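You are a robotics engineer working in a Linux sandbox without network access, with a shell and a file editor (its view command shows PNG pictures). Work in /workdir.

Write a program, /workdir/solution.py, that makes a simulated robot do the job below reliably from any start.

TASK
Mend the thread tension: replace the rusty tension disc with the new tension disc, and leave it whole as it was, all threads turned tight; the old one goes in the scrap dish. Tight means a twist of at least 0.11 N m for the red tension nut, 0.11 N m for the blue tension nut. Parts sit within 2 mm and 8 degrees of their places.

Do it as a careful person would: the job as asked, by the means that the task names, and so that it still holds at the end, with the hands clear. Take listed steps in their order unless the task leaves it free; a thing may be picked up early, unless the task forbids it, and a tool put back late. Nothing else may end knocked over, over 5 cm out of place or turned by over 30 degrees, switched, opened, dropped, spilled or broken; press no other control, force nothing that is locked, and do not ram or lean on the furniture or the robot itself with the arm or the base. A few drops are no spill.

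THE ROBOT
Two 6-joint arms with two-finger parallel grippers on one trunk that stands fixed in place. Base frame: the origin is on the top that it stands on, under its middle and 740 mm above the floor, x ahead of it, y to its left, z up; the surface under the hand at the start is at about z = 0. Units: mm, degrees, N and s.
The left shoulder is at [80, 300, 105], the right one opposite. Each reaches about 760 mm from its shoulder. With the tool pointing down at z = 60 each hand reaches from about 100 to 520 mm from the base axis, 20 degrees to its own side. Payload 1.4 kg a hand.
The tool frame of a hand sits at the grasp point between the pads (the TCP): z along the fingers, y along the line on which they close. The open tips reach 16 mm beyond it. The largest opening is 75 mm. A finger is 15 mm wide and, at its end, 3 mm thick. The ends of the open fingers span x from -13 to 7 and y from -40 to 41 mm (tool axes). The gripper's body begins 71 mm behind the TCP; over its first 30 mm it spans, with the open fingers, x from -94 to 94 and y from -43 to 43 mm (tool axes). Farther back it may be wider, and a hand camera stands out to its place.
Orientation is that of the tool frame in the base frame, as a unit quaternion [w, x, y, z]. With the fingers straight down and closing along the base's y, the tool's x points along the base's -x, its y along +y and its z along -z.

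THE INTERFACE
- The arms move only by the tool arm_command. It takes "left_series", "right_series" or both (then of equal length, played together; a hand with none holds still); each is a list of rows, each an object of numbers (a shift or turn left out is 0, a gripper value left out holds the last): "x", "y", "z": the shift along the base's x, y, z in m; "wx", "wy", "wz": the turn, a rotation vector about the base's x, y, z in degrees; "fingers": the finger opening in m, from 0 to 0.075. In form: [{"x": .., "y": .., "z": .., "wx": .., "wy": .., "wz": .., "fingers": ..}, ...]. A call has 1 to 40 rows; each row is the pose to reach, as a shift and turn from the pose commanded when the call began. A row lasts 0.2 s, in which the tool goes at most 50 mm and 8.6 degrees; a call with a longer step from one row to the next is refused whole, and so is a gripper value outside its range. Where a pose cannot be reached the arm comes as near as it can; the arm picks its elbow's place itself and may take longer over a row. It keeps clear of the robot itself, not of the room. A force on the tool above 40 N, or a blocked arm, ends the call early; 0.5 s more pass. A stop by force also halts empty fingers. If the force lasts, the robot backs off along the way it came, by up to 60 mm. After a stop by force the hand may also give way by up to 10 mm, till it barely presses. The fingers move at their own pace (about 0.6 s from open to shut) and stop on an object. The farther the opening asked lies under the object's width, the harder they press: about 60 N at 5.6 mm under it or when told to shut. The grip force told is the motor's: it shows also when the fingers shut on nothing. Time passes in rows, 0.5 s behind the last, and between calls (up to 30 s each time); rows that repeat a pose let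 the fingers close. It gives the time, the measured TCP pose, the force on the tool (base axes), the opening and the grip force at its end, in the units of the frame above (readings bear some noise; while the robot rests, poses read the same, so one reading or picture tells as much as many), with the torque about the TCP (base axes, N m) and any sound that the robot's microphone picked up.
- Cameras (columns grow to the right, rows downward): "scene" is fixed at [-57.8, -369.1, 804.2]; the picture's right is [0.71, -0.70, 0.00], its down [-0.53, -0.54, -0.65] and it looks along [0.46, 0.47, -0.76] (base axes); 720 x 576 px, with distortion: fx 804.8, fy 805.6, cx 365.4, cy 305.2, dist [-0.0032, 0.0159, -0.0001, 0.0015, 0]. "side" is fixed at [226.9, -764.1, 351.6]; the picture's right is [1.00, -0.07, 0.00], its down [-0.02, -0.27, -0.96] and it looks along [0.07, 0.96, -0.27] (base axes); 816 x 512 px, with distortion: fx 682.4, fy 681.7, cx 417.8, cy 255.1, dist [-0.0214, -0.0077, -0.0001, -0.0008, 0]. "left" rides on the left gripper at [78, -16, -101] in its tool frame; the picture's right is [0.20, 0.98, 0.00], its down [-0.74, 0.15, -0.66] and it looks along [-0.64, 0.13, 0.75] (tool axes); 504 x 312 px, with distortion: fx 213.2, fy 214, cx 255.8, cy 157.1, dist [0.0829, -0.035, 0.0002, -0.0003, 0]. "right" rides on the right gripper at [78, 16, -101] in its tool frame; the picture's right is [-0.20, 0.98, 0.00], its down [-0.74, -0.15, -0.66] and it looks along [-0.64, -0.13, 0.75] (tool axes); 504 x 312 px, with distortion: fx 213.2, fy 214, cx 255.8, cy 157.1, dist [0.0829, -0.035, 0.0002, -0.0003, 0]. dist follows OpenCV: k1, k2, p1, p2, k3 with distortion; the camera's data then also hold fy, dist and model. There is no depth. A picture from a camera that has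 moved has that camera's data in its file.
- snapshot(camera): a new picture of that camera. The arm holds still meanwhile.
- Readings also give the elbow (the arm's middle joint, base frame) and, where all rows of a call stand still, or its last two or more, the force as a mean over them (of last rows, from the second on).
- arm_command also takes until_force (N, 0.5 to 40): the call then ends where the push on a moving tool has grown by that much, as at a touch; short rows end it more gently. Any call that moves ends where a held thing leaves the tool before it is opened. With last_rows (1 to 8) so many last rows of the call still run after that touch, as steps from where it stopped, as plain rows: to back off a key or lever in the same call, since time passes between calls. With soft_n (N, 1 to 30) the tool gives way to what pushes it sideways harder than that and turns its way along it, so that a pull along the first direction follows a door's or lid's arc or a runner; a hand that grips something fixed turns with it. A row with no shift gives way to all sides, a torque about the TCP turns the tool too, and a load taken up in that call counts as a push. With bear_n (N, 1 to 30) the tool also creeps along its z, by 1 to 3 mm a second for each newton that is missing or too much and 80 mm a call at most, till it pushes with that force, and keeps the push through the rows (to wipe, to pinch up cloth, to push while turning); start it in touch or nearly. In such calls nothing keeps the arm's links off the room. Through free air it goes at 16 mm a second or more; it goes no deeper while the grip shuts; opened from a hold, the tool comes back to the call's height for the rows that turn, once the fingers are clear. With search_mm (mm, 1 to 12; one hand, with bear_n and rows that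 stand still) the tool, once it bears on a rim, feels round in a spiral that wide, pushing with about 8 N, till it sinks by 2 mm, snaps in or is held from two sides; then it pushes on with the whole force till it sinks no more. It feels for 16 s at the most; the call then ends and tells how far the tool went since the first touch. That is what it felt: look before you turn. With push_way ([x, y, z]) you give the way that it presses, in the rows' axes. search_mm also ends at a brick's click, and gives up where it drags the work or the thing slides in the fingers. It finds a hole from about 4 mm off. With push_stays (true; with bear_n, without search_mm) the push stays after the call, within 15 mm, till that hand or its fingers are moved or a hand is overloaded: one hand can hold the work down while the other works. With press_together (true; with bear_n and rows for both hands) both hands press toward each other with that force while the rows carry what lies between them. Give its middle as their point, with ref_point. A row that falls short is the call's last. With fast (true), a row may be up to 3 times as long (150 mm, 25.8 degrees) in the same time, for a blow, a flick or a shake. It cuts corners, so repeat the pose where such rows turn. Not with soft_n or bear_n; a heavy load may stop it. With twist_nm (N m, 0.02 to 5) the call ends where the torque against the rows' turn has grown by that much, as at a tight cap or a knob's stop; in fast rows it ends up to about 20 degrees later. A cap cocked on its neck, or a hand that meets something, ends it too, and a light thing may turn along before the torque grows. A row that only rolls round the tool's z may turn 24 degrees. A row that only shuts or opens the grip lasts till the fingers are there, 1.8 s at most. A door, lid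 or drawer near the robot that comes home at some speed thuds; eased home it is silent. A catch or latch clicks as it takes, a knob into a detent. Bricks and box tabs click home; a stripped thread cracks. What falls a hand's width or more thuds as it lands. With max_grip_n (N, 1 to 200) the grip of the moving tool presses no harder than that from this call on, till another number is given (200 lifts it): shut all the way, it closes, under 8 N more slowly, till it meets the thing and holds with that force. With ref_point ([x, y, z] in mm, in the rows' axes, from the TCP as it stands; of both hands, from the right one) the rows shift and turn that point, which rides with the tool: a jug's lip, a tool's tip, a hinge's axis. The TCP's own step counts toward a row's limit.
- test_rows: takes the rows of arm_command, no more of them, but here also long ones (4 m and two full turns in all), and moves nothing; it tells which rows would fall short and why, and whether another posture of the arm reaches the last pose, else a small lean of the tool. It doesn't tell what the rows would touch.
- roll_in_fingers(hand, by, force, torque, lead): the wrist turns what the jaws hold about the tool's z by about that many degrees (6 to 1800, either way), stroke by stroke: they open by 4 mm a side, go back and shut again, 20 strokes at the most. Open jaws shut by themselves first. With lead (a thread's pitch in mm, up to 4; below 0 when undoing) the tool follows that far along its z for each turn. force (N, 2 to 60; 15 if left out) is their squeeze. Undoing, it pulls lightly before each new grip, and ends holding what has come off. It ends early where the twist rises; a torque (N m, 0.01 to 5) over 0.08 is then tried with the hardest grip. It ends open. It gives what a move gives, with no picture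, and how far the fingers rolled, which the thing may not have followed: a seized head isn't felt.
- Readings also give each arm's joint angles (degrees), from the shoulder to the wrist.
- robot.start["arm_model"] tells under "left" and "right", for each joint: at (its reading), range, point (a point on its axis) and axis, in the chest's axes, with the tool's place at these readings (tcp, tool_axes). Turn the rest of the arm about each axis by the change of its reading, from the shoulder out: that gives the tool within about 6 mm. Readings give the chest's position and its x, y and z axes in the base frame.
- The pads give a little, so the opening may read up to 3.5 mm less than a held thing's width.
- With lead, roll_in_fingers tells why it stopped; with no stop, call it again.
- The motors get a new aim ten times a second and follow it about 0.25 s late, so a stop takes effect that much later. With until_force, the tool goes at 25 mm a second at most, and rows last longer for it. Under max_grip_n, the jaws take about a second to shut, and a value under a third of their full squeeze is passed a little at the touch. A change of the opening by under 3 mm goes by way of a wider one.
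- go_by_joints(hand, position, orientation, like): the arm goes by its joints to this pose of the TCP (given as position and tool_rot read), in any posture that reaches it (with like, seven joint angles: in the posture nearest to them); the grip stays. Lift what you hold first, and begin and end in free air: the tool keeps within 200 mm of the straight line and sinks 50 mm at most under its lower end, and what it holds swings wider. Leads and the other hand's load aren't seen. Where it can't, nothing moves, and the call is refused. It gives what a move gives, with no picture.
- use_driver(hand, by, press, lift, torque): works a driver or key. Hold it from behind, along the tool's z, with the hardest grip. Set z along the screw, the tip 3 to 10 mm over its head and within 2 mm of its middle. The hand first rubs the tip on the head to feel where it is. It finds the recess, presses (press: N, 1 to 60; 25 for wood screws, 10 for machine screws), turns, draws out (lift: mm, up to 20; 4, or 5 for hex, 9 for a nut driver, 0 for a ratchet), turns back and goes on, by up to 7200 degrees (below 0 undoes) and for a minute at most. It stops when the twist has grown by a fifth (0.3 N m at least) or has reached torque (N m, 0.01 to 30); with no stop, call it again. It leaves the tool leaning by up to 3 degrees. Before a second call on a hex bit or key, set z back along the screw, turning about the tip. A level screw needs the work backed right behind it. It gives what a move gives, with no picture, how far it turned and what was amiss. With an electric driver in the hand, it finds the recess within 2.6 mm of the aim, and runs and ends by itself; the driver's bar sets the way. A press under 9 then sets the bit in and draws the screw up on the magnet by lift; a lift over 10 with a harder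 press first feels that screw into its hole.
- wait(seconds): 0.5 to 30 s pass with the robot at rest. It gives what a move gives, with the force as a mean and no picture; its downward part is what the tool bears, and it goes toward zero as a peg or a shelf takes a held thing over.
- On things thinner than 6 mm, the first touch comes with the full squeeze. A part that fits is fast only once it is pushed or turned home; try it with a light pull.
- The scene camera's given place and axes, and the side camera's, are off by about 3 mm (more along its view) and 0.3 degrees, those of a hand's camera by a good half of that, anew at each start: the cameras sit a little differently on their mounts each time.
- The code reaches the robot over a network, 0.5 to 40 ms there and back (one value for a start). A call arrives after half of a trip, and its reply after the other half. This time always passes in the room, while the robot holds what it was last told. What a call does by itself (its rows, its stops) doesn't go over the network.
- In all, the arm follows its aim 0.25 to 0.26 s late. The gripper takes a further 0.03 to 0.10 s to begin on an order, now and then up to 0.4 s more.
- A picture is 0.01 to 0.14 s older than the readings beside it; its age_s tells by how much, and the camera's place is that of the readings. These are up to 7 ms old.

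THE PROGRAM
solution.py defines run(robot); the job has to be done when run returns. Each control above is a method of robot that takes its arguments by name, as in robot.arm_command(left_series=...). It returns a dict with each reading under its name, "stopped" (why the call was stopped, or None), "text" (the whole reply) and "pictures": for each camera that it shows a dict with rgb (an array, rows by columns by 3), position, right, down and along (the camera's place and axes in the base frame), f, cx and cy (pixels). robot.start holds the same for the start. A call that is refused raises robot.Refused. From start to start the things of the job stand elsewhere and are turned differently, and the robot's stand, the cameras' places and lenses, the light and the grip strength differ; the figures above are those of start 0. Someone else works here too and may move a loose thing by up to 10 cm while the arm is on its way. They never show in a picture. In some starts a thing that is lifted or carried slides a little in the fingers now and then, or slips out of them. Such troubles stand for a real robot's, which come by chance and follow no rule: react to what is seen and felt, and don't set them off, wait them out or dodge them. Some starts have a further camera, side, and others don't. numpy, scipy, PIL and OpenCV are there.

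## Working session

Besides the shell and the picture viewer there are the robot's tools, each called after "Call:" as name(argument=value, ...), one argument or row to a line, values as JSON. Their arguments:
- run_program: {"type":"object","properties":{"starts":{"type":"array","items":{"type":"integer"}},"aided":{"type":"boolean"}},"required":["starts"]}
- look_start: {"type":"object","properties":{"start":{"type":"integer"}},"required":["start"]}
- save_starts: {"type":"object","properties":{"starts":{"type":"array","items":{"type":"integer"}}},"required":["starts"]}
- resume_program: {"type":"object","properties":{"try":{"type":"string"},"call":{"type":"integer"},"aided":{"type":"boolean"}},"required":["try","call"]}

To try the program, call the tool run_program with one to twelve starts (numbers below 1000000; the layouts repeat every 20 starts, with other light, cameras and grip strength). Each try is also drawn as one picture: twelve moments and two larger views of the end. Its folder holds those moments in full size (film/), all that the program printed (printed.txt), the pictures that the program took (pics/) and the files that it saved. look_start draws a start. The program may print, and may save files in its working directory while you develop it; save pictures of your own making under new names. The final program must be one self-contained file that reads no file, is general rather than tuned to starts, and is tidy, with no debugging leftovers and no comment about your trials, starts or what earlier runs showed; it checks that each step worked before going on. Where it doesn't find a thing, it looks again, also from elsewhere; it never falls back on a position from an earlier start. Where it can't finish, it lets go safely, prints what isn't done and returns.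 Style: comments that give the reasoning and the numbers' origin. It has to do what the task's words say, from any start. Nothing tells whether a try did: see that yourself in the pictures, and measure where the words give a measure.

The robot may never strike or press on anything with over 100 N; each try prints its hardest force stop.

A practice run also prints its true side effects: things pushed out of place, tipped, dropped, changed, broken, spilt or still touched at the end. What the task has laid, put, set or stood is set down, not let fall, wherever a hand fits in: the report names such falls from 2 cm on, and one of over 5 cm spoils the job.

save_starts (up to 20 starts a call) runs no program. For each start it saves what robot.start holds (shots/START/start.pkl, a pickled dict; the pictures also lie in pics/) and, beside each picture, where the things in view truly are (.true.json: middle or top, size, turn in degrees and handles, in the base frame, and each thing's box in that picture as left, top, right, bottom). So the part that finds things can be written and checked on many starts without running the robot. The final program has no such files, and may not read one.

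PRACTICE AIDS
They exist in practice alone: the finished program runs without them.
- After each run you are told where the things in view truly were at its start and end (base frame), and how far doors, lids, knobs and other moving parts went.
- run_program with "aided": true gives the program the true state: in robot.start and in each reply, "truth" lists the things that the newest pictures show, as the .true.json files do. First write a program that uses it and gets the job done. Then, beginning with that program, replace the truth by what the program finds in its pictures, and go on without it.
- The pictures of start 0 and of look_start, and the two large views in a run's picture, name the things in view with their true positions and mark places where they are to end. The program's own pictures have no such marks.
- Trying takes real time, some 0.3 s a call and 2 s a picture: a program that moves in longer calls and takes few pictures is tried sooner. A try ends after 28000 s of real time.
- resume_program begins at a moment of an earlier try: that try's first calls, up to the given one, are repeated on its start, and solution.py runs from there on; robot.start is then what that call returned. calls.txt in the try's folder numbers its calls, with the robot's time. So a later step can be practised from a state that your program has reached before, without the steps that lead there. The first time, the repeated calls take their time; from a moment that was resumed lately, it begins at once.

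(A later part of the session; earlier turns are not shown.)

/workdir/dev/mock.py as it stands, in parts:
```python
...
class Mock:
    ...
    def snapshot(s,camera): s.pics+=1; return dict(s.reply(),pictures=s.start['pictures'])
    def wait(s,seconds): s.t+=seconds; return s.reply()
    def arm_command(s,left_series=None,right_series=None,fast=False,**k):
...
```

View /tmp/v.png

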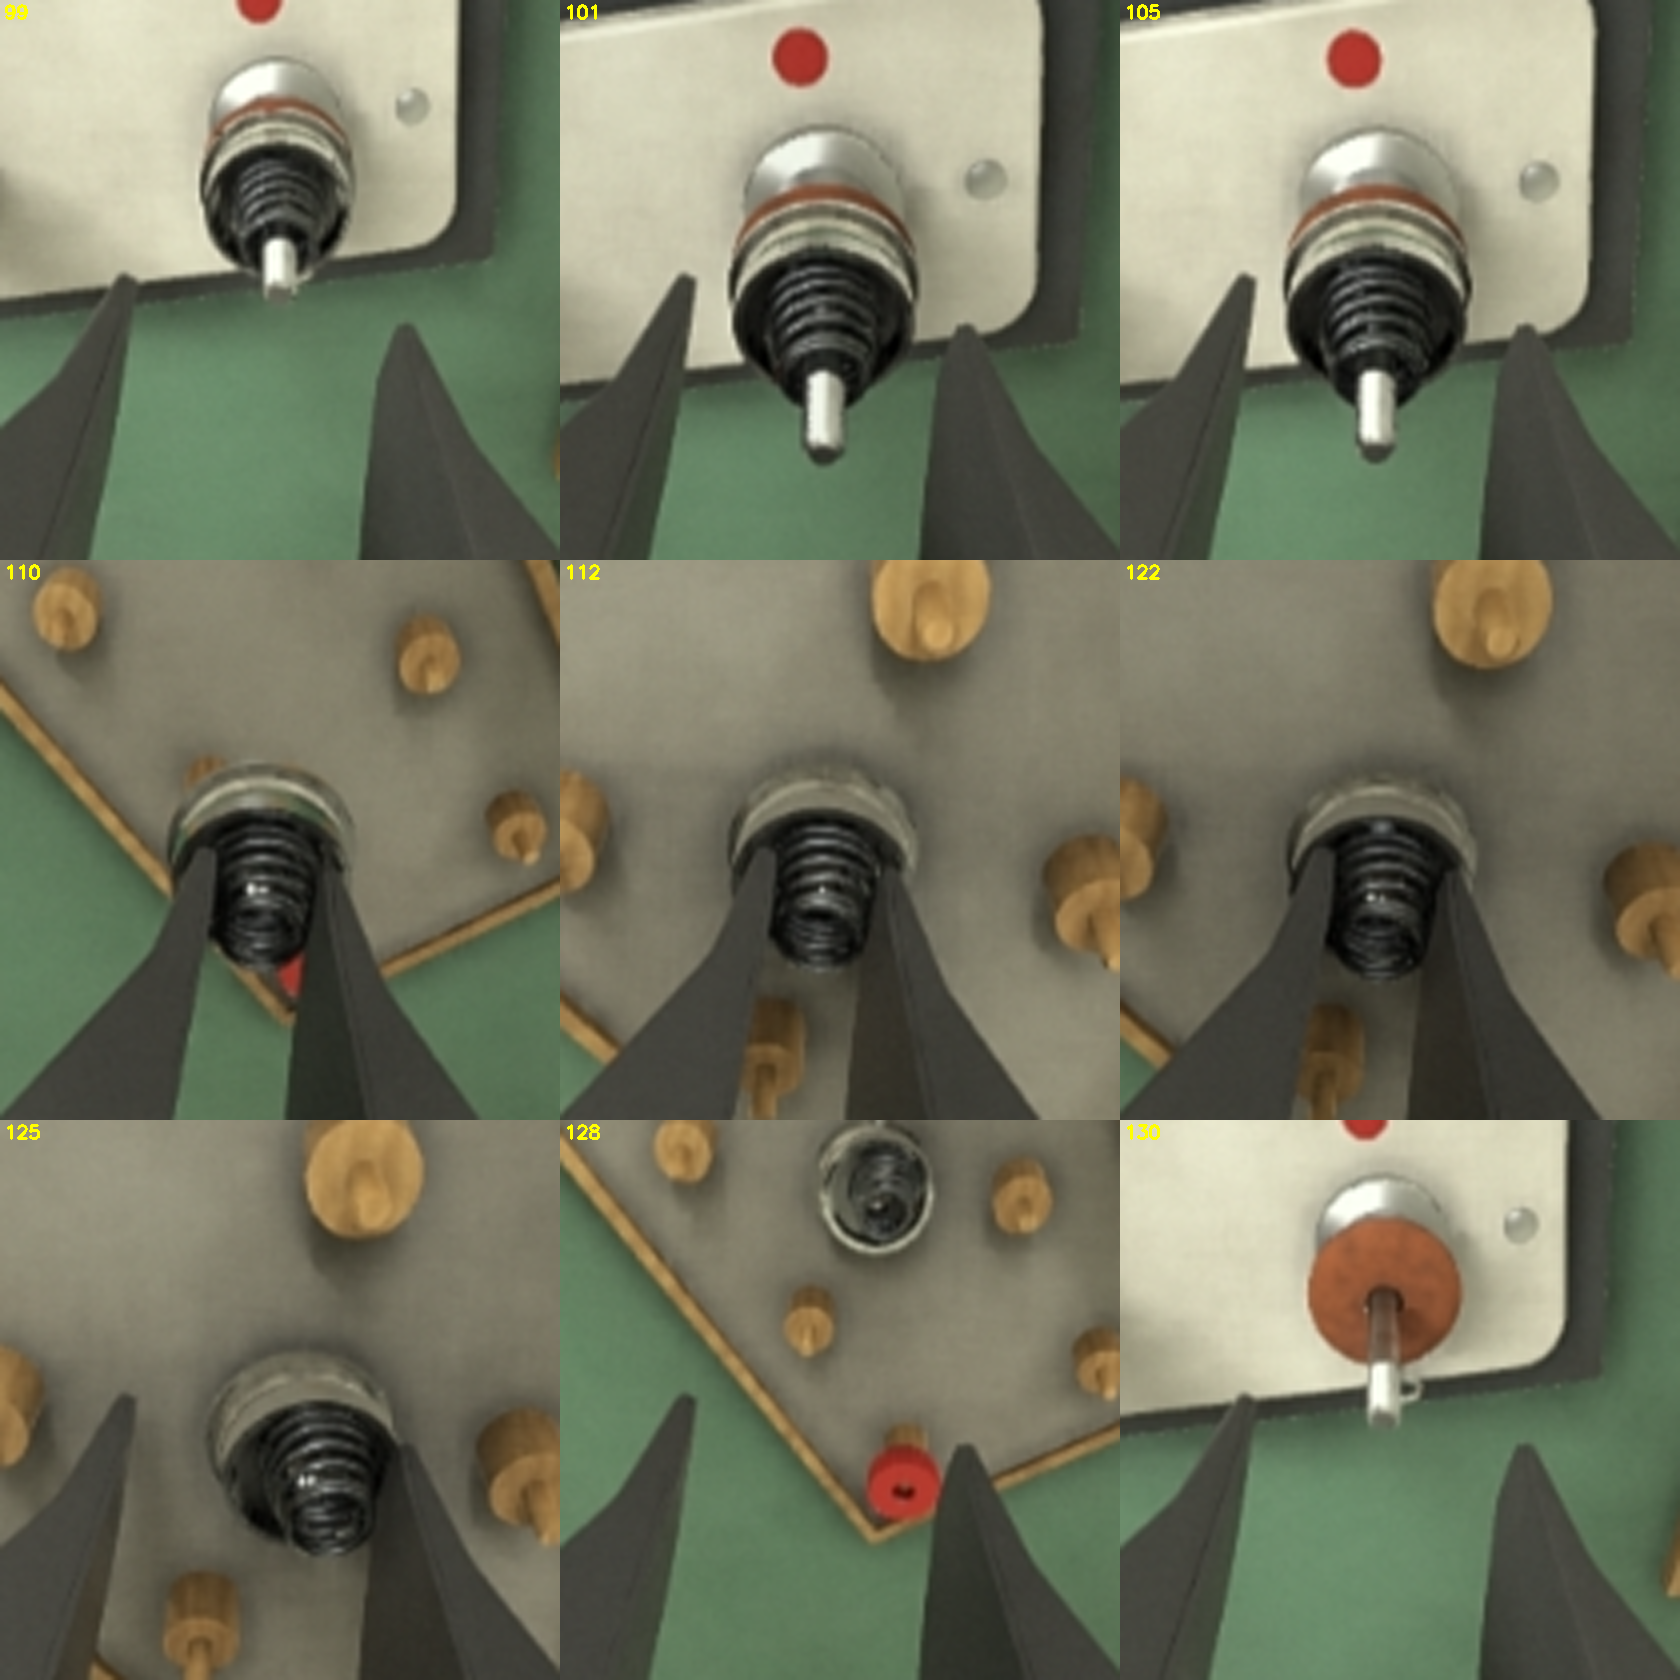

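```bash
cd /workdir && cat > solution.py <<'EOF'
import numpy as np
def run(robot):
    def show(tag):
        r=robot.snapshot(camera='left')
        print(tag,[(t['name'][:8],t['foot_top_z'][0],t['tilt']) for t in r['truth'] if 60<t['centre'][1]<120 and 'block' not in t['name']])
    def mv(dz,n,**k):
        r=robot.arm_command(left_series=[{"z":dz/1000*(i+1)/n} for i in range(n)],**k); return r
    def fing(o,**k):
        r=robot.arm_command(left_series=[{"fingers":o/1000}],**k); print('   ',r['left_position'],r['left_opening'],r['left_finger_force'],r['left_wrist_force'])
    fing(0,max_grip_n=15); show('shut')
    mv(4,2); show('up 4'); mv(6,2); show('up 10'); robot.wait(seconds=3); show('wait')
    fing(42); show('opened'); robot.wait(seconds=1); show('opened')
    mv(-12,4); mv(2,1)
    fing(0,max_grip_n=15); mv(10,3); show('again up 10'); fing(42); show('opened')
    mv(-7,3)
    fing(0,max_grip_n=15); mv(10,3); show('higher grip up 10'); fing(42); show('opened')
EOF
```

```text
(no output)
```

Call:
resume_program(
  try="019_start3",
  call=105,
  aided=true,
)

```text
start 3: the program ran to its end; ended at 196 s after 25 calls; force stops 0; side effects: none; picture: runs/020_start3/film.png
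truly, at the start (base frame, mm): tension block middle [125.0, 37.0, 52.0], turned -86.0 degrees; felt pad middle [121.0, 81.0, 54.0], turned -86.0 degrees; tension disc middle [164.0, 219.0, 22.0], turned -95.0 degrees; tension disc middle [121.0, 81.0, 61.0], turned -86.0 degrees; felt pad middle [121.0, 81.0, 65.0], turned -86.0 degrees; spring cup middle [121.0, 81.0, 70.0], turned -86.0 degrees; cone spring middle [121.0, 81.0, 79.0], turned -86.0 degrees; stop washer middle [121.0, 81.0, 90.0], turned -86.0 degrees; felt pad middle [128.0, -8.0, 54.0], turned -86.0 degrees; tension disc middle [128.0, -8.0, 58.0], turned -86.0 degrees; tension disc middle [128.0, -8.0, 61.0], turned -86.0 degrees; felt pad middle [128.0, -8.0, 65.0], turned -86.0 degrees; spring cup middle [128.0, -8.0, 71.0], turned -86.0 degrees; cone spring middle [128.0, -8.0, 79.0], turned -86.0 degrees; stop washer middle [128.0, -8.0, 90.0], turned -86.0 degrees; red tension nut middle [121.0, 81.0, 100.0], turned -86.0 degrees
truly, at the end (base frame, mm): tension block middle [125.0, 37.0, 52.0], turned -86.0 degrees; felt pad middle [121.0, 81.0, 54.0], turned -88.0 degrees; tension disc middle [164.0, 219.0, 22.0], turned -95.0 degrees; tension disc middle [121.0, 81.0, 61.0], turned -88.0 degrees; felt pad middle [121.0, 81.0, 65.0], turned -88.0 degrees; spring cup middle [121.0, 81.0, 70.0], turned -88.0 degrees; cone spring middle [120.0, 83.0, 79.0], turned -88.0 degrees; stop washer middle [234.0, 213.0, 22.0], turned -75.0 degrees; felt pad middle [128.0, -8.0, 54.0], turned -86.0 degrees; tension disc middle [128.0, -8.0, 58.0], turned -86.0 degrees; tension disc middle [128.0, -8.0, 61.0], turned -86.0 degrees; felt pad middle [128.0, -8.0, 65.0], turned -86.0 degrees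; spring cup middle [128.0, -8.0, 71.0], turned -86.0 degrees; cone spring middle [128.0, -8.0, 79.0], turned -86.0 degrees; stop washer middle [128.0, -8.0, 90.0], turned -86.0 degrees; red tension nut middle [249.0, 393.0, 28.0], turned -39.0 degrees
    [118.9, 80.3, 94.8] 17.2 13.5 [0.0, -1.1, 0.0]
shut [('felt pad', 52.0, 0), ('tension ', 59.0, 0), ('felt pad', 63.0, 0), ('spring c', 67.0, 0), ('cone spr', 70.0, 0)]
up 4 [('felt pad', 52.0, 0), ('tension ', 59.0, 0), ('felt pad', 63.0, 0), ('spring c', 67.0, 0), ('cone spr', 72.0, 0)]
up 10 [('felt pad', 52.0, 0), ('tension ', 59.0, 0), ('felt pad', 63.0, 0), ('spring c', 67.0, 0), ('cone spr', 77.0, 0)]
wait [('felt pad', 52.0, 0), ('tension ', 59.0, 0), ('felt pad', 63.0, 0), ('spring c', 67.0, 0), ('cone spr', 77.0, 0)]
    [118.9, 79.9, 102.9] 42.1 0.1 [0.3, 0.0, -0.7]
opened [('felt pad', 52.0, 0), ('tension ', 59.0, 0), ('felt pad', 63.0, 0), ('spring c', 67.0, 0), ('cone spr', 70.0, 0)]
opened [('felt pad', 52.0, 0), ('tension ', 59.0, 0), ('felt pad', 63.0, 0), ('spring c', 67.0, 0), ('cone spr', 70.0, 0)]
    [119.4, 79.4, 96.2] 16.6 14.8 [0.2, -0.4, 0.1]
again up 10 [('felt pad', 52.0, 0), ('tension ', 59.0, 0), ('felt pad', 63.0, 0), ('spring c', 67.0, 0), ('cone spr', 75.0, 1)]
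    [118.0, 80.7, 102.7] 41.7 0.0 [-0.1, 0.4, -1.7]
opened [('felt pad', 52.0, 0), ('tension ', 59.0, 0), ('felt pad', 63.0, 0), ('spring c', 67.0, 0), ('cone spr', 70.0, 0)]
    [118.9, 79.3, 100.1] 15.4 12.3 [1.3, -1.7, 0.6]
higher grip up 10 [('felt pad', 52.0, 0), ('tension ', 59.0, 0), ('felt pad', 63.0, 0), ('spring c', 67.0, 0), ('cone spr', 75.0, 3)]
    [118.6, 80.6, 105.7] 42.4 0.0 [0.3, 0.9, -1.8]
opened [('felt pad', 52.0, 0), ('tension ', 59.0, 0), ('felt pad', 63.0, 0), ('spring c', 67.0, 0), ('cone spr', 70.0, 0)]
```

```bash
cd /workdir && sed -n 103,112p runs/019_start3/calls.txt; cat > solution.py <<'EOF'
import numpy as np
def run(robot):
    def show(tag):
        r=robot.snapshot(camera='left')
        print(tag,[(t['name'][:8],t['foot_top_z'][0],t['tilt']) for t in r['truth'] if 60<t['centre'][1]<120 and 'block' not in t['name']])
    def mv(dz,n,**k):
        r=robot.arm_command(left_series=[{"z":dz/1000*(i+1)/n} for i in range(n)],**k); return r
    print(robot.start['left_position'],robot.start['left_opening'],robot.start['left_finger_force'])
    show('at 106')
    for i in range(4):
        mv(4,1); show('up %d'%(4*i+4))
    mv(20,5); show('up 36')
EOF
```

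```text
103 171.1 s snapshot
104 173.7 s arm_command
105 173.7 s snapshot
106 176.3 s arm_command
107 178.8 s arm_command
108 179.6 s arm_command
109 181.7 s arm_command
110 181.7 s snapshot
111 186.0 s arm_command
112 186.0 s snapshot
```

Call:
resume_program(
  try="019_start3",
  call=106,
  aided=true,
)

```text
start 3: the program ran to its end; ended at 181 s after 11 calls; force stops 0; side effects: tension red spring is still touched; picture: runs/021_start3/film.png
truly, at the start (base frame, mm): tension block middle [125.0, 37.0, 52.0], turned -86.0 degrees; felt pad middle [121.0, 81.0, 54.0], turned -86.0 degrees; tension disc middle [164.0, 219.0, 22.0], turned -95.0 degrees; tension disc middle [121.0, 81.0, 61.0], turned -86.0 degrees; felt pad middle [121.0, 81.0, 65.0], turned -86.0 degrees; spring cup middle [121.0, 81.0, 70.0], turned -86.0 degrees; cone spring middle [121.0, 81.0, 79.0], turned -86.0 degrees; stop washer middle [121.0, 81.0, 90.0], turned -86.0 degrees; felt pad middle [128.0, -8.0, 54.0], turned -86.0 degrees; tension disc middle [128.0, -8.0, 58.0], turned -86.0 degrees; tension disc middle [128.0, -8.0, 61.0], turned -86.0 degrees; felt pad middle [128.0, -8.0, 65.0], turned -86.0 degrees; spring cup middle [128.0, -8.0, 71.0], turned -86.0 degrees; cone spring middle [128.0, -8.0, 79.0], turned -86.0 degrees; stop washer middle [128.0, -8.0, 90.0], turned -86.0 degrees; red tension nut middle [121.0, 81.0, 100.0], turned -86.0 degrees
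truly, at the end (base frame, mm): tension block middle [125.0, 37.0, 52.0], turned -86.0 degrees; felt pad middle [121.0, 82.0, 86.0], turned -87.0 degrees; tension disc middle [164.0, 219.0, 22.0], turned -95.0 degrees; tension disc middle [121.0, 82.0, 93.0], turned -87.0 degrees; felt pad middle [121.0, 82.0, 97.0], turned -87.0 degrees; spring cup middle [121.0, 82.0, 102.0], turned -87.0 degrees; cone spring middle [122.0, 82.0, 111.0], turned -87.0 degrees; stop washer middle [234.0, 213.0, 22.0], turned -75.0 degrees; felt pad middle [128.0, -8.0, 54.0], turned -86.0 degrees; tension disc middle [128.0, -8.0, 58.0], turned -86.0 degrees; tension disc middle [128.0, -8.0, 61.0], turned -86.0 degrees; felt pad middle [128.0, -8.0, 65.0], turned -86.0 degrees; spring cup middle [128.0, -8.0, 71.0], turned -86.0 degrees; cone spring middle [128.0, -8.0, 79.0], turned -86.0 degrees; stop washer middle [128.0, -8.0, 90.0], turned -86.0 degrees; red tension nut middle [249.0, 393.0, 28.0], turned -39.0 degrees
[119.1, 80.4, 94.9] 17.2 13.9
at 106 [('felt pad', 52.0, 0), ('tension ', 59.0, 0), ('felt pad', 63.0, 0), ('spring c', 67.0, 0), ('cone spr', 70.0, 0)]
up 4 [('felt pad', 53.0, 0), ('tension ', 60.0, 0), ('felt pad', 64.0, 0), ('spring c', 68.0, 0), ('cone spr', 71.0, 0)]
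up 8 [('felt pad', 57.0, 0), ('tension ', 64.0, 0), ('felt pad', 68.0, 0), ('spring c', 72.0, 0), ('cone spr', 75.0, 0)]
up 12 [('felt pad', 61.0, 0), ('tension ', 69.0, 0), ('felt pad', 72.0, 0), ('spring c', 76.0, 0), ('cone spr', 79.0, 0)]
up 16 [('felt pad', 65.0, 0), ('tension ', 72.0, 0), ('felt pad', 76.0, 0), ('spring c', 80.0, 0), ('cone spr', 83.0, 0)]
up 36 [('felt pad', 84.0, 1), ('tension ', 91.0, 0), ('felt pad', 95.0, 1), ('spring c', 99.0, 1), ('cone spr', 102.0, 1)]
```

```bash
cd /workdir && cat > solution.py <<'EOF'
import numpy as np
def run(robot):
    def show(tag):
        r=robot.snapshot(camera='left')
        print(tag,[(t['name'][:4],t['foot_top_z'][0],t.get('yaw')) for t in r['truth'] if 60<t['centre'][1]<120 and 'block' not in t['name']])
    def mv(dz,n,**k):
        r=robot.arm_command(left_series=[{"z":dz/1000*(i+1)/n} for i in range(n)],**k); return r
    def fing(o,**k):
        r=robot.arm_command(left_series=[{"fingers":o/1000}],**k); print('   ',r['left_position'],r['left_opening'],r['left_finger_force'],r['left_wrist_force'])
    mv(12,3); show('up 12')
    robot.wait(seconds=3); show('waited')
    robot.arm_command(left_series=[{"wz":w} for w in (8,0,-8,0,0)]); show('twist')
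    robot.arm_command(left_series=[{"z":w/1000} for w in (3,-3,3,-3,0,0)]); show('jiggle')
    robot.arm_command(left_series=[{"x":w/1000} for w in (3,-3,3,-3,0,0)]); show('sideways')
    fing(0,max_grip_n=30); show('harder')
    mv(-14,4); show('down'); mv(14,4); show('up')
    mv(-12,4); fing(30); show('open'); fing(0,max_grip_n=15); mv(12,3); show('regrip, up')
EOF
```

```text
(no output)
```

Call:
resume_program(
  try="019_start3",
  call=106,
  aided=true,
)

```text
start 3: the program ran to its end; ended at 195 s after 22 calls; force stops 0; side effects: tension red spring is still touched; picture: runs/022_start3/film.png
truly, at the start (base frame, mm): tension block middle [125.0, 37.0, 52.0], turned -86.0 degrees; felt pad middle [121.0, 81.0, 54.0], turned -86.0 degrees; tension disc middle [164.0, 219.0, 22.0], turned -95.0 degrees; tension disc middle [121.0, 81.0, 61.0], turned -86.0 degrees; felt pad middle [121.0, 81.0, 65.0], turned -86.0 degrees; spring cup middle [121.0, 81.0, 70.0], turned -86.0 degrees; cone spring middle [121.0, 81.0, 79.0], turned -86.0 degrees; stop washer middle [121.0, 81.0, 90.0], turned -86.0 degrees; felt pad middle [128.0, -8.0, 54.0], turned -86.0 degrees; tension disc middle [128.0, -8.0, 58.0], turned -86.0 degrees; tension disc middle [128.0, -8.0, 61.0], turned -86.0 degrees; felt pad middle [128.0, -8.0, 65.0], turned -86.0 degrees; spring cup middle [128.0, -8.0, 71.0], turned -86.0 degrees; cone spring middle [128.0, -8.0, 79.0], turned -86.0 degrees; stop washer middle [128.0, -8.0, 90.0], turned -86.0 degrees; red tension nut middle [121.0, 81.0, 100.0], turned -86.0 degrees
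truly, at the end (base frame, mm): tension block middle [125.0, 37.0, 52.0], turned -86.0 degrees; felt pad middle [121.0, 82.0, 54.0], turned -86.0 degrees; tension disc middle [164.0, 219.0, 22.0], turned -95.0 degrees; tension disc middle [121.0, 82.0, 61.0], turned -86.0 degrees; felt pad middle [121.0, 82.0, 65.0], turned -86.0 degrees; spring cup middle [121.0, 82.0, 70.0], turned -87.0 degrees; cone spring middle [122.0, 82.0, 85.0], turned -87.0 degrees; stop washer middle [234.0, 213.0, 22.0], turned -75.0 degrees; felt pad middle [128.0, -8.0, 54.0], turned -86.0 degrees; tension disc middle [128.0, -8.0, 58.0], turned -86.0 degrees; tension disc middle [128.0, -8.0, 61.0], turned -86.0 degrees; felt pad middle [128.0, -8.0, 65.0], turned -86.0 degrees; spring cup middle [128.0, -8.0, 71.0], turned -86.0 degrees; cone spring middle [128.0, -8.0, 79.0], turned -86.0 degrees; stop washer middle [128.0, -8.0, 90.0], turned -86.0 degrees; red tension nut middle [249.0, 393.0, 28.0], turned -39.0 degrees
up 12 [('felt', 61.0, -87.0), ('tens', 68.0, -87.0), ('felt', 72.0, -87.0), ('spri', 76.0, -87.0), ('cone', 79.0, -87.0)]
waited [('felt', 61.0, -87.0), ('tens', 68.0, -87.0), ('felt', 72.0, -87.0), ('spri', 76.0, -87.0), ('cone', 79.0, -87.0)]
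twist [('felt', 64.0, -87.0), ('tens', 71.0, -87.0), ('felt', 75.0, -87.0), ('spri', 79.0, -87.0), ('cone', 82.0, -87.0)]
jiggle [('felt', 52.0, -86.0), ('tens', 60.0, -86.0), ('felt', 74.0, -87.0), ('spri', 78.0, -87.0), ('cone', 81.0, -87.0)]
sideways [('felt', 52.0, -86.0), ('tens', 60.0, -86.0), ('felt', 76.0, -87.0), ('spri', 80.0, -87.0), ('cone', 83.0, -87.0)]
    [118.7, 80.0, 108.0] 16.9 26.0 [-0.6, -0.3, -1.1]
harder [('felt', 52.0, -86.0), ('tens', 60.0, -86.0), ('felt', 76.0, -87.0), ('spri', 80.0, -87.0), ('cone', 83.0, -87.0)]
down [('felt', 52.0, -86.0), ('tens', 60.0, -86.0), ('felt', 65.0, -87.0), ('spri', 69.0, -87.0), ('cone', 72.0, -87.0)]
up [('felt', 52.0, -86.0), ('tens', 59.0, -86.0), ('felt', 63.0, -86.0), ('spri', 67.0, -87.0), ('cone', 80.0, -87.0)]
    [118.9, 78.3, 99.0] 29.8 0.2 [1.2, -0.9, 0.5]
open [('felt', 52.0, -86.0), ('tens', 59.0, -86.0), ('felt', 63.0, -86.0), ('spri', 67.0, -87.0), ('cone', 70.0, -87.0)]
    [119.0, 79.3, 97.9] 16.1 15.2 [0.8, -0.8, 0.2]
regrip, up [('felt', 52.0, -86.0), ('tens', 59.0, -86.0), ('felt', 63.0, -86.0), ('spri', 67.0, -87.0), ('cone', 76.0, -87.0)]
```

```bash
cd /workdir && for d in runs/019_start*; do n=$(grep -A6 '== take spring' $d/full.txt | grep -m1 settled | sed 's/^\[\([0-9]*\).*/\1/'); echo $d $(awk -v n=$n '$1==n{t=$2} $1==n+1{print $2-t}' $d/calls.txt); done; cat > solution.py <<'EOF'
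import numpy as np
def run(robot):
    def show(tag):
        r=robot.snapshot(camera='left')
        print(tag,[(t['name'][:4],t['foot_top_z'][0]) for t in r['truth'] if 60<t['centre'][1]<120 and 'block' not in t['name']])
    def mv(dz,n,**k):
        r=robot.arm_command(left_series=[{"z":dz/1000*(i+1)/n} for i in range(n)],**k); return r
    def fing(o,**k):
        r=robot.arm_command(left_series=[{"fingers":o/1000}],**k); print('   ',r['clock'],r['left_position'],r['left_opening'],r['left_finger_force'],r['left_wrist_force'])
    for w,g in ((3,15),(0,15),(1,15),(6,15),(3,30),(0,8),(3,8),(0,15)):
        fing(0,max_grip_n=g)
        if w: robot.wait(seconds=w)
        mv(12,3); show('wait %d grip %d up 12'%(w,g))
        mv(-12,3); fing(42)
        robot.arm_command(left_series=[{"z":w/1000} for w in (-3,2.5,-2,1.5,-1,0)])
EOF
```

```text
runs/019_start0 2.6
runs/019_start10 2.7
runs/019_start11 2.5
runs/019_start12 2.4
runs/019_start13 1.3
runs/019_start2 1.4
runs/019_start3 2.6
runs/019_start4 2.1
runs/019_start5 2.4
runs/019_start6 2.7
runs/019_start8 2.6
runs/019_start9 2.7
```

Call:
resume_program(
  try="019_start3",
  call=105,
  aided=true,
)

```text
start 3: the program ran to its end; ended at 250 s after 53 calls; force stops 0; side effects: none; picture: runs/023_start3/film.png
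truly, at the start (base frame, mm): tension block middle [125.0, 37.0, 52.0], turned -86.0 degrees; felt pad middle [121.0, 81.0, 54.0], turned -86.0 degrees; tension disc middle [164.0, 219.0, 22.0], turned -95.0 degrees; tension disc middle [121.0, 81.0, 61.0], turned -86.0 degrees; felt pad middle [121.0, 81.0, 65.0], turned -86.0 degrees; spring cup middle [121.0, 81.0, 70.0], turned -86.0 degrees; cone spring middle [121.0, 81.0, 79.0], turned -86.0 degrees; stop washer middle [121.0, 81.0, 90.0], turned -86.0 degrees; felt pad middle [128.0, -8.0, 54.0], turned -86.0 degrees; tension disc middle [128.0, -8.0, 58.0], turned -86.0 degrees; tension disc middle [128.0, -8.0, 61.0], turned -86.0 degrees; felt pad middle [128.0, -8.0, 65.0], turned -86.0 degrees; spring cup middle [128.0, -8.0, 71.0], turned -86.0 degrees; cone spring middle [128.0, -8.0, 79.0], turned -86.0 degrees; stop washer middle [128.0, -8.0, 90.0], turned -86.0 degrees; red tension nut middle [121.0, 81.0, 100.0], turned -86.0 degrees
truly, at the end (base frame, mm): tension block middle [125.0, 37.0, 52.0], turned -86.0 degrees; felt pad middle [121.0, 82.0, 54.0], turned -87.0 degrees; tension disc middle [164.0, 219.0, 22.0], turned -95.0 degrees; tension disc middle [121.0, 82.0, 61.0], turned -87.0 degrees; felt pad middle [121.0, 82.0, 65.0], turned -87.0 degrees; spring cup middle [121.0, 82.0, 71.0], turned -87.0 degrees; cone spring middle [121.0, 81.0, 79.0], turned -87.0 degrees; stop washer middle [234.0, 213.0, 22.0], turned -75.0 degrees; felt pad middle [128.0, -8.0, 54.0], turned -86.0 degrees; tension disc middle [128.0, -8.0, 58.0], turned -86.0 degrees; tension disc middle [128.0, -8.0, 61.0], turned -86.0 degrees; felt pad middle [128.0, -8.0, 65.0], turned -86.0 degrees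; spring cup middle [128.0, -8.0, 71.0], turned -86.0 degrees; cone spring middle [128.0, -8.0, 79.0], turned -86.0 degrees; stop washer middle [128.0, -8.0, 90.0], turned -86.0 degrees; red tension nut middle [249.0, 393.0, 28.0], turned -39.0 degrees
    176.0 [118.9, 80.2, 95.1] 17.2 14.2 [-0.4, -1.3, -0.8]
wait 3 grip 15 up 12 [('felt', 52.0), ('tens', 59.0), ('felt', 63.0), ('spri', 67.0), ('cone', 79.0)]
    182.7 [119.4, 78.6, 97.4] 42.1 0.0 [0.2, -0.3, 1.0]
    186.9 [119.7, 78.7, 96.3] 16.6 14.3 [1.7, -0.5, 0.0]
wait 0 grip 15 up 12 [('felt', 52.0), ('tens', 59.0), ('felt', 63.0), ('spri', 67.0), ('cone', 77.0)]
    190.1 [118.5, 79.1, 97.3] 41.7 0.0 [-0.3, -0.5, 0.8]
    194.3 [119.5, 78.9, 96.5] 16.6 10.8 [0.4, 0.0, 0.1]
wait 1 grip 15 up 12 [('felt', 52.0), ('tens', 59.0), ('felt', 63.0), ('spri', 67.0), ('cone', 77.0)]
    199.0 [119.1, 79.8, 97.6] 41.7 0.0 [-0.1, -0.3, 0.3]
    203.0 [119.7, 78.4, 97.1] 16.6 10.3 [0.0, -0.8, 0.3]
wait 6 grip 15 up 12 [('felt', 52.0), ('tens', 59.0), ('felt', 63.0), ('spri', 67.0), ('cone', 76.0)]
    212.7 [119.8, 78.6, 97.5] 41.5 0.1 [1.2, -1.5, 1.7]
    216.1 [119.6, 78.8, 96.3] 16.3 27.1 [0.1, 0.6, 0.4]
wait 3 grip 30 up 12 [('felt', 52.0), ('tens', 59.0), ('felt', 63.0), ('spri', 67.0), ('cone', 78.0)]
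    222.8 [119.4, 78.8, 98.5] 42.4 0.1 [0.3, -1.0, 0.8]
    227.0 [119.1, 78.8, 97.0] 16.5 11.6 [-0.1, -1.1, 0.9]
wait 0 grip 8 up 12 [('felt', 52.0), ('tens', 59.0), ('felt', 63.0), ('spri', 67.0), ('cone', 76.0)]
    230.1 [119.2, 78.7, 97.3] 41.5 0.1 [-0.1, -1.0, -0.6]
    234.9 [118.9, 79.7, 96.3] 17.1 6.4 [-1.0, 0.8, 0.0]
wait 3 grip 8 up 12 [('felt', 52.0), ('tens', 59.0), ('felt', 63.0), ('spri', 67.0), ('cone', 78.0)]
    241.5 [118.7, 79.2, 96.7] 42.1 0.1 [-0.6, -2.1, 1.0]
    245.6 [119.3, 79.2, 95.4] 17.2 10.0 [0.4, -1.2, 0.0]
wait 0 grip 15 up 12 [('felt', 52.0), ('tens', 59.0), ('felt', 63.0), ('spri', 67.0), ('cone', 79.0)]
    248.7 [119.3, 79.3, 96.8] 42.3 0.0 [-0.3, -1.6, 0.2]
```

```bash
cd /workdir && grep -n -B6 -A8 'out of reach' runs/019_start4/full.txt | cut -c1-170 | head -30; python3 - <<'EOF'
import glob,re,numpy as np
it={'block':[], 'tray':[]}; low=[]
for d in sorted(glob.glob('/workdir/runs/019_*')):
    T=open(d+'/full.txt').read().split('\n')
    sh=[l for l in T if 'shake' in l]; ft=[l for l in T if ' fit ' in l and float(l.split('share')[1].split()[0])<.72]
    print(d[-7:],'wiggles',len(sh),'low fits',[l.split('fit')[1][:24] for l in ft][:5],[l.split('dish')[1][7:50] for l in T if ' dish ' in l])
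    for l in T:
        m=re.search(r'settled (\w+) z ([\d.]+) \[(.*)\] in (\d+)',l)
        if m: it[m[1]].append(int(m[4]))
for k in it: print(k,np.bincount(it[k]))
EOF
grep -h shake runs/019_*/full.txt | cut -c1-120; for s in 0 12; do sed -n '/== screw_on/,$p' runs/019_start$s/full.txt | grep -v held | cut -c1-130; done
```

```text
104-[202 326s]      held new disc tilt 179 z [108.0, 112.0] true-est [-14.39   5.31   0.36] open 30.4
105-[202 326s]    settled block z 108.0 [ 0.45 -0.45 -0.22] in 5
106-[203 327s]      contact move: foot z 99.4 lag [-0.22 -0.49 -0.59]  F [ 0.8 -1.4  0.2]
107-[204 329s]      contact move: foot z 94.3 lag [-0.44 -0.6   0.31]  F [ 0.2 -0.6  1.6]
108-[205 331s]      contact move: foot z 57.4 lag [-0.35 -0.53  1.09]  F [-0.6 -0.4  1.1]
109-[206 332s] == take upper disc
110:[208 336s]    >> arm_command ["left hand out of reach, approached as far as the arm can: row 7 (row 7: the arm would meet the robot's body; short by 10.0 mm and 4.0 d
111-[209 336s]      fit tray share 0.67 n 209 shift [0.39 0.21 1.32]
112:[210 337s]    >> arm_command ["left hand out of reach, approached as far as the arm can: row 1 (row 1: the arm would meet the robot's body; short by 12.0 mm and 3.0 d
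113-[211 337s]      fit tray share 0.65 n 202 shift [-0.02 -0.07  0.16]
114-[211 337s]      fit tray share 0.64 n 199 shift [-1.81 -1.68  0.17]
115-[211 337s]      fit tray share 0.65 n 201 shift [-4.22 -1.73  0.18]
116-[211 337s]      fit tray share 0.64 n 200 shift [ 3.13 -1.64  0.17]
117-[211 337s] == survey real 417 in calls 399
118-[217 351s]    settled tray z 19.5 [-0.99  0.75 -0.22] in 4
119-[219 354s]      contact move: foot z 36.8 lag [ 0.22 -0.29  0.4 ]  F [-1.8 -1.  -2. ]
120-[219 354s]    took [ 1.37 -0.   14.3 ] open 30.4 55.9
_start0 wiggles 0 low fits [' tray share 0.00 n 0 shi'] ['([ 337.5, -142.5]), np.float32(0.30862474))', '([ 337.5, -137.5]), np.float32(0.6951138))']
start10 wiggles 0 low fits [' tray share 0.68 n 77 sh'] ['([327.5,  60. ]), np.float32(0.8128082))', '([330.,  60.]), np.float32(0.70722103))']
start11 wiggles 2 low fits [] ['([ 322.5, -197.5]), np.float32(0.3129093))', '([ 320., -195.]), np.float32(0.71249765))']
start12 wiggles 0 low fits [' tray share 0.28 n 90 sh'] ['([ 290., -180.]), np.float32(0.5197761))', '([ 292.5, -177.5]), np.float32(0.7017024))']
start13 wiggles 0 low fits [] ['([ 280., -190.]), np.float32(0.64912075))', '([ 285., -190.]), np.float32(0.684558))']
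_start2 wiggles 2 low fits [' tray share 0.71 n 180 s'] ['([ 327.5, -150. ]), np.float32(0.30352104))', '([ 327.5, -150. ]), np.float32(0.73103094))']
_start3 wiggles 0 low fits [] ['([ 225. , -182.5]), np.float32(0.80839187))', '([ 217.5, -187.5]), np.float32(0.61602265))']
_start4 wiggles 0 low fits [' tray share 0.70 n 117 s', ' tray share 0.67 n 209 s', ' tray share 0.65 n 202 s', ' tray share 0.64 n 199 s', ' tray share 0.65 n 201 s'] ['([310. , 137.5]), np.float32(0.34923938))', '([305., 140.]), np.float32(0.75241035))']
_start5 wiggles 0 low fits [' tray share 0.70 n 118 s', ' tray share 0.69 n 84 sh', ' tray share 0.70 n 86 sh'] ['([ 272.5, -107.5]), np.float32(0.6218352))', '([ 272.5, -102.5]), np.float32(0.6848116))']
_start6 wiggles 0 low fits [] ['([ 292.5, -142.5]), np.float32(0.5310734))', '([ 295. , -142.5]), np.float32(0.67775124))']
_start8 wiggles 0 low fits [] ['([ 245. , -142.5]), np.float32(0.9662934))', '([ 242.5, -125. ]), np.float32(0.78027153))']
_start9 wiggles 0 low fits [' tray share 0.71 n 178 s', ' tray share 0.70 n 174 s'] ['', '([ 345. , -147.5]), np.float32(0.5826375))', '([ 342.5, -150. ]), np.float32(0.7345086))']
block [ 0 59 53 42 10 12  9]
tray [ 0 34 53 26 17 14  8]
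[226 369s]      contact move: foot z 103.2 lag [0.39 0.81 3.18] shake F [0.7 0.1 0.8]
[232 378s]      contact move: foot z 99.4 lag [-1.09  0.21 -0.59] shake F [-1.8  1.  -1.5]
[123 204s]      contact move: foot z 32.2 lag [-5.06 -0.27  4.74] shake F [2.9 0.  4.2]
[153 247s]      contact move: foot z 28.3 lag [-1.05  0.07  0.87] shake F [ 0.1  0.6 -0.5]
[339 529s] == screw_on real 578 in calls 553
[342 534s]    load red nut [-0.01 -0.   14.4 ] -> [ 0.04  0.   14.4 ] open 23.3
[346 540s]    settled block z 108.0 [ 0.41 -0.22 -0.53] in 2
[347 541s]      contact move: foot z 101.6 lag [-0.06  0.07  1.64]  F [ 2.7 -2.4  1.2]
[348 542s]      contact move: foot z 97.6 lag [-0.37  0.41  0.62]  F [ 6.1 -3.3  3.7]
[349 544s]      roll tips z 95.3 lag [-0.36  1.   -0.02] tz -0.29 q6 105 lag 1.4 23.9 20.5
[350 547s]      roll tips z 94.9 lag [-0.62  0.38  0.06] tz 0.06 q6 -104 lag 0.1 23.7 23.1
[354 556s]      roll tips z 94.6 lag [-0.46 -0.15  0.34] tz 0.05 q6 -104 lag -0.4 23.9 22.1
[358 565s]      roll tips z 95.3 lag [ 0.19  0.69 -0.35] tz 0.06 q6 -104 lag -0.1 23.5 22.7
[362 574s]      roll tips z 94.8 lag [-0.6  -0.21 -0.18] tz 0.05 q6 -104 lag 0.1 23.9 22.6
[366 582s]      roll tips z 93.3 lag [-0.4   0.19 -1.11] tz 0.06 q6 -104 lag -0.5 23.5 23.7
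[370 590s]      roll tips z 93.4 lag [-0.01  0.5  -0.37] tz 0.01 q6 -104 lag -0.4 23.9 23.1
[374 599s]      roll tips z 91.9 lag [-0.42  0.2  -1.28] tz 0.07 q6 -104 lag -0.1 23.5 22.7
[378 608s]      roll tips z 92.4 lag [-0.96 -0.45 -0.14] tz 0.03 q6 -104 lag -0.1 23.9 22.6
[382 616s]      roll tips z 91.4 lag [-0.54  0.41 -0.53] tz 0.07 q6 -104 lag -0.2 23.5 22.4
[386 625s]    >> arm_command ['stopped in row 12 (left hand): the torque grew by the amount asked; the commanded pose is now the m
[386 625s]      roll tips z 91.9 lag [-0.19 -0.1   0.36] tz -0.11 q6 -62 lag 0.0 23.5 21.0
[392 635s]      roll tips z 92.9 lag [0.16 0.49 0.36] tz 0.18 q6 91 lag -1.4 23.5 60.0
[393 635s]      roll tips z 93.0 lag [0.03 0.29 0.5 ] tz 0.2 q6 89 lag -1.6 23.5 60.0
[394 636s]      roll tips z 93.1 lag [-0.01  0.29  0.56] tz 0.23 q6 87 lag -1.5 23.5 59.7
[395 637s]      roll tips z 93.1 lag [-0.25 -0.21  0.57] tz 0.23 q6 86 lag -2.1 23.5 60.3
[396 638s]      roll tips z 93.0 lag [-0.2  -0.21  0.5 ] tz 0.28 q6 84 lag -1.7 23.5 59.9
[397 638s]      roll tips z 93.1 lag [-0.24 -0.4   0.63] tz 0.38 q6 82 lag -1.9 23.5 59.7
[398 639s] == check_blue_nut real 797 in calls 771
[405 648s]    settled block z 92.0 [0.67 0.64 0.18] in 2
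[411 655s]      roll tips z 91.2 lag [-0.34 -0.14 -1.34] tz 0.13 q6 92 lag -0.7 23.5 60.1
[412 656s]      roll tips z 91.2 lag [-0.34 -0.34 -1.28] tz 0.17 q6 88 lag -0.9 23.5 60.2
[413 656s]      roll tips z 91.3 lag [-0.16 -0.23 -1.2 ] tz 0.22 q6 84 lag -1.0 23.5 59.7
[414 657s]      roll tips z 91.3 lag [-0.4  -0.35 -1.16] tz 0.21 q6 82 lag -1.2 23.5 60.4
[415 658s]      roll tips z 91.5 lag [-1.21 -0.8  -1.  ] tz 0.22 q6 80 lag -1.2 23.5 60.0
[416 658s]      roll tips z 91.5 lag [-1.17 -0.8  -0.98] tz 0.22 q6 78 lag -1.1 23.5 60.2
[417 659s]      roll tips z 91.6 lag [-1.41 -1.02 -0.85] tz 0.23 q6 77 lag -1.4 23.5 59.9
[418 660s]      roll tips z 91.8 lag [-1.25 -1.12 -0.69] tz 0.12 q6 75 lag -1.6 23.5 59.8
[419 661s]      roll tips z 91.9 lag [-1.46 -0.95 -0.61] tz 0.24 q6 71 lag -1.8 23.5 60.0
[420 661s]      roll tips z 92.0 lag [-1.75 -1.58 -0.45] tz 0.24 q6 69 lag -1.3 23.5 59.9
[421 662s]      roll tips z 91.9 lag [-1.73 -1.49 -0.64] tz 0.25 q6 68 lag -2.1 23.5 59.8
[422 663s]      roll tips z 91.9 lag [-1.77 -1.5  -0.57] tz 0.33 q6 66 lag -2.3 23.5 59.4
[423 664s]      roll tips z 92.2 lag [-1.61 -1.51 -0.32] tz 0.33 q6 64 lag -1.9 23.5 59.5
[426 666s] real 858 in calls 831
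[396 615s] == screw_on real 666 in calls 639
[399 619s]    load red nut [ 1.36  0.   14.9 ] -> [ 1.36  0.   14.9 ] open 23.1
[405 627s]    settled block z 108.0 [-0.15  0.28  0.22] in 3
[406 628s]      contact move: foot z 99.6 lag [-0.09 -0.02 -0.39]  F [ 1.9 -2.5  1. ]
[407 630s]      contact move: foot z 97.4 lag [-0.02 -0.59  0.45]  F [ 2.9 -1.7  4. ]
[408 631s]      roll tips z 96.0 lag [-0.49 -0.37  0.17] tz -0.16 q6 108 lag 0.9 23.9 24.8
[409 634s]      roll tips z 95.9 lag [1.46 1.99 1.03] tz 0.05 q6 -100 lag -0.0 23.9 23.8
[413 643s]      roll tips z 95.2 lag [1.64 2.31 0.96] tz 0.04 q6 -100 lag -0.2 23.7 26.2
[417 651s]      roll tips z 95.9 lag [0.53 1.54 0.31] tz 0.02 q6 -100 lag -0.4 23.9 20.9
[421 659s]      roll tips z 95.2 lag [0.5  1.11 0.14] tz 0.08 q6 -100 lag -0.7 23.4 26.8
[425 668s]      roll tips z 94.3 lag [ 1.3   1.86 -0.09] tz 0.09 q6 -100 lag -0.3 23.9 20.8
[429 677s]      roll tips z 93.9 lag [1.26 1.71 0.14] tz 0.04 q6 -100 lag -0.1 23.7 20.5
[433 685s]      roll tips z 93.2 lag [0.27 1.24 0.08] tz 0.04 q6 -100 lag -0.7 23.9 26.5
[437 694s]      roll tips z 92.6 lag [1.53 2.12 0.11] tz 0.05 q6 -100 lag -0.1 23.7 21.2
[441 702s]      roll tips z 92.2 lag [1.71 2.15 0.31] tz 0.06 q6 -100 lag -0.1 23.9 20.9
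[445 711s]    >> arm_command ['stopped in row 11 (left hand): the torque grew by the amount asked; the commanded pose is now the m
[445 711s]      roll tips z 92.4 lag [ 0.16 -0.15  0.91] tz -0.17 q6 -48 lag 0.0 23.7 21.0
[451 719s]      roll tips z 94.7 lag [0.17 0.18 2.15] tz 0.26 q6 94 lag -1.1 23.4 54.5
[452 720s]      roll tips z 94.8 lag [0.19 0.24 2.27] tz 0.23 q6 92 lag -0.9 23.4 54.7
[453 721s]      roll tips z 94.9 lag [ 0.   -0.02  2.35] tz 0.25 q6 90 lag -1.4 23.4 55.0
[454 722s]      roll tips z 94.7 lag [-0.44 -0.47  2.16] tz 0.23 q6 88 lag -1.5 23.4 54.9
[455 722s]      roll tips z 94.6 lag [-0.81 -0.82  2.11] tz 0.37 q6 87 lag -1.9 23.4 55.0
[456 723s]      roll tips z 94.7 lag [-0.96 -0.98  2.23] tz 0.29 q6 85 lag -1.7 23.4 55.0
[457 724s] == check_blue_nut real 913 in calls 884
[466 735s]    settled block z 92.0 [ 0.86  0.64 -0.45] in 3
[472 742s]      roll tips z 93.7 lag [-0.68 -0.2   1.2 ] tz 0.11 q6 95 lag -0.6 23.4 54.7
[473 742s]      roll tips z 93.9 lag [-0.89 -0.36  1.4 ] tz 0.05 q6 91 lag -0.6 23.4 54.5
[474 743s]      roll tips z 93.6 lag [-1.74 -0.8   1.07] tz 0.2 q6 87 lag -1.1 23.4 55.4
[475 744s]      roll tips z 93.8 lag [-1.2  -0.28  1.35] tz 0.14 q6 85 lag -0.8 23.4 55.1
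[476 745s]      roll tips z 93.9 lag [-1.65 -0.66  1.37] tz 0.12 q6 82 lag -1.3 23.4 54.4
[477 746s]      roll tips z 94.1 lag [-2.61 -0.98  1.64] tz 0.16 q6 78 lag -1.5 23.4 55.0
[478 746s]      roll tips z 94.0 lag [-2.51 -1.06  1.52] tz 0.27 q6 74 lag -1.7 23.4 55.1
[479 747s]      roll tips z 94.5 lag [-2.2  -0.86  2.02] tz 0.3 q6 73 lag -2.1 23.4 55.0
[482 750s] real 955 in calls 926
```

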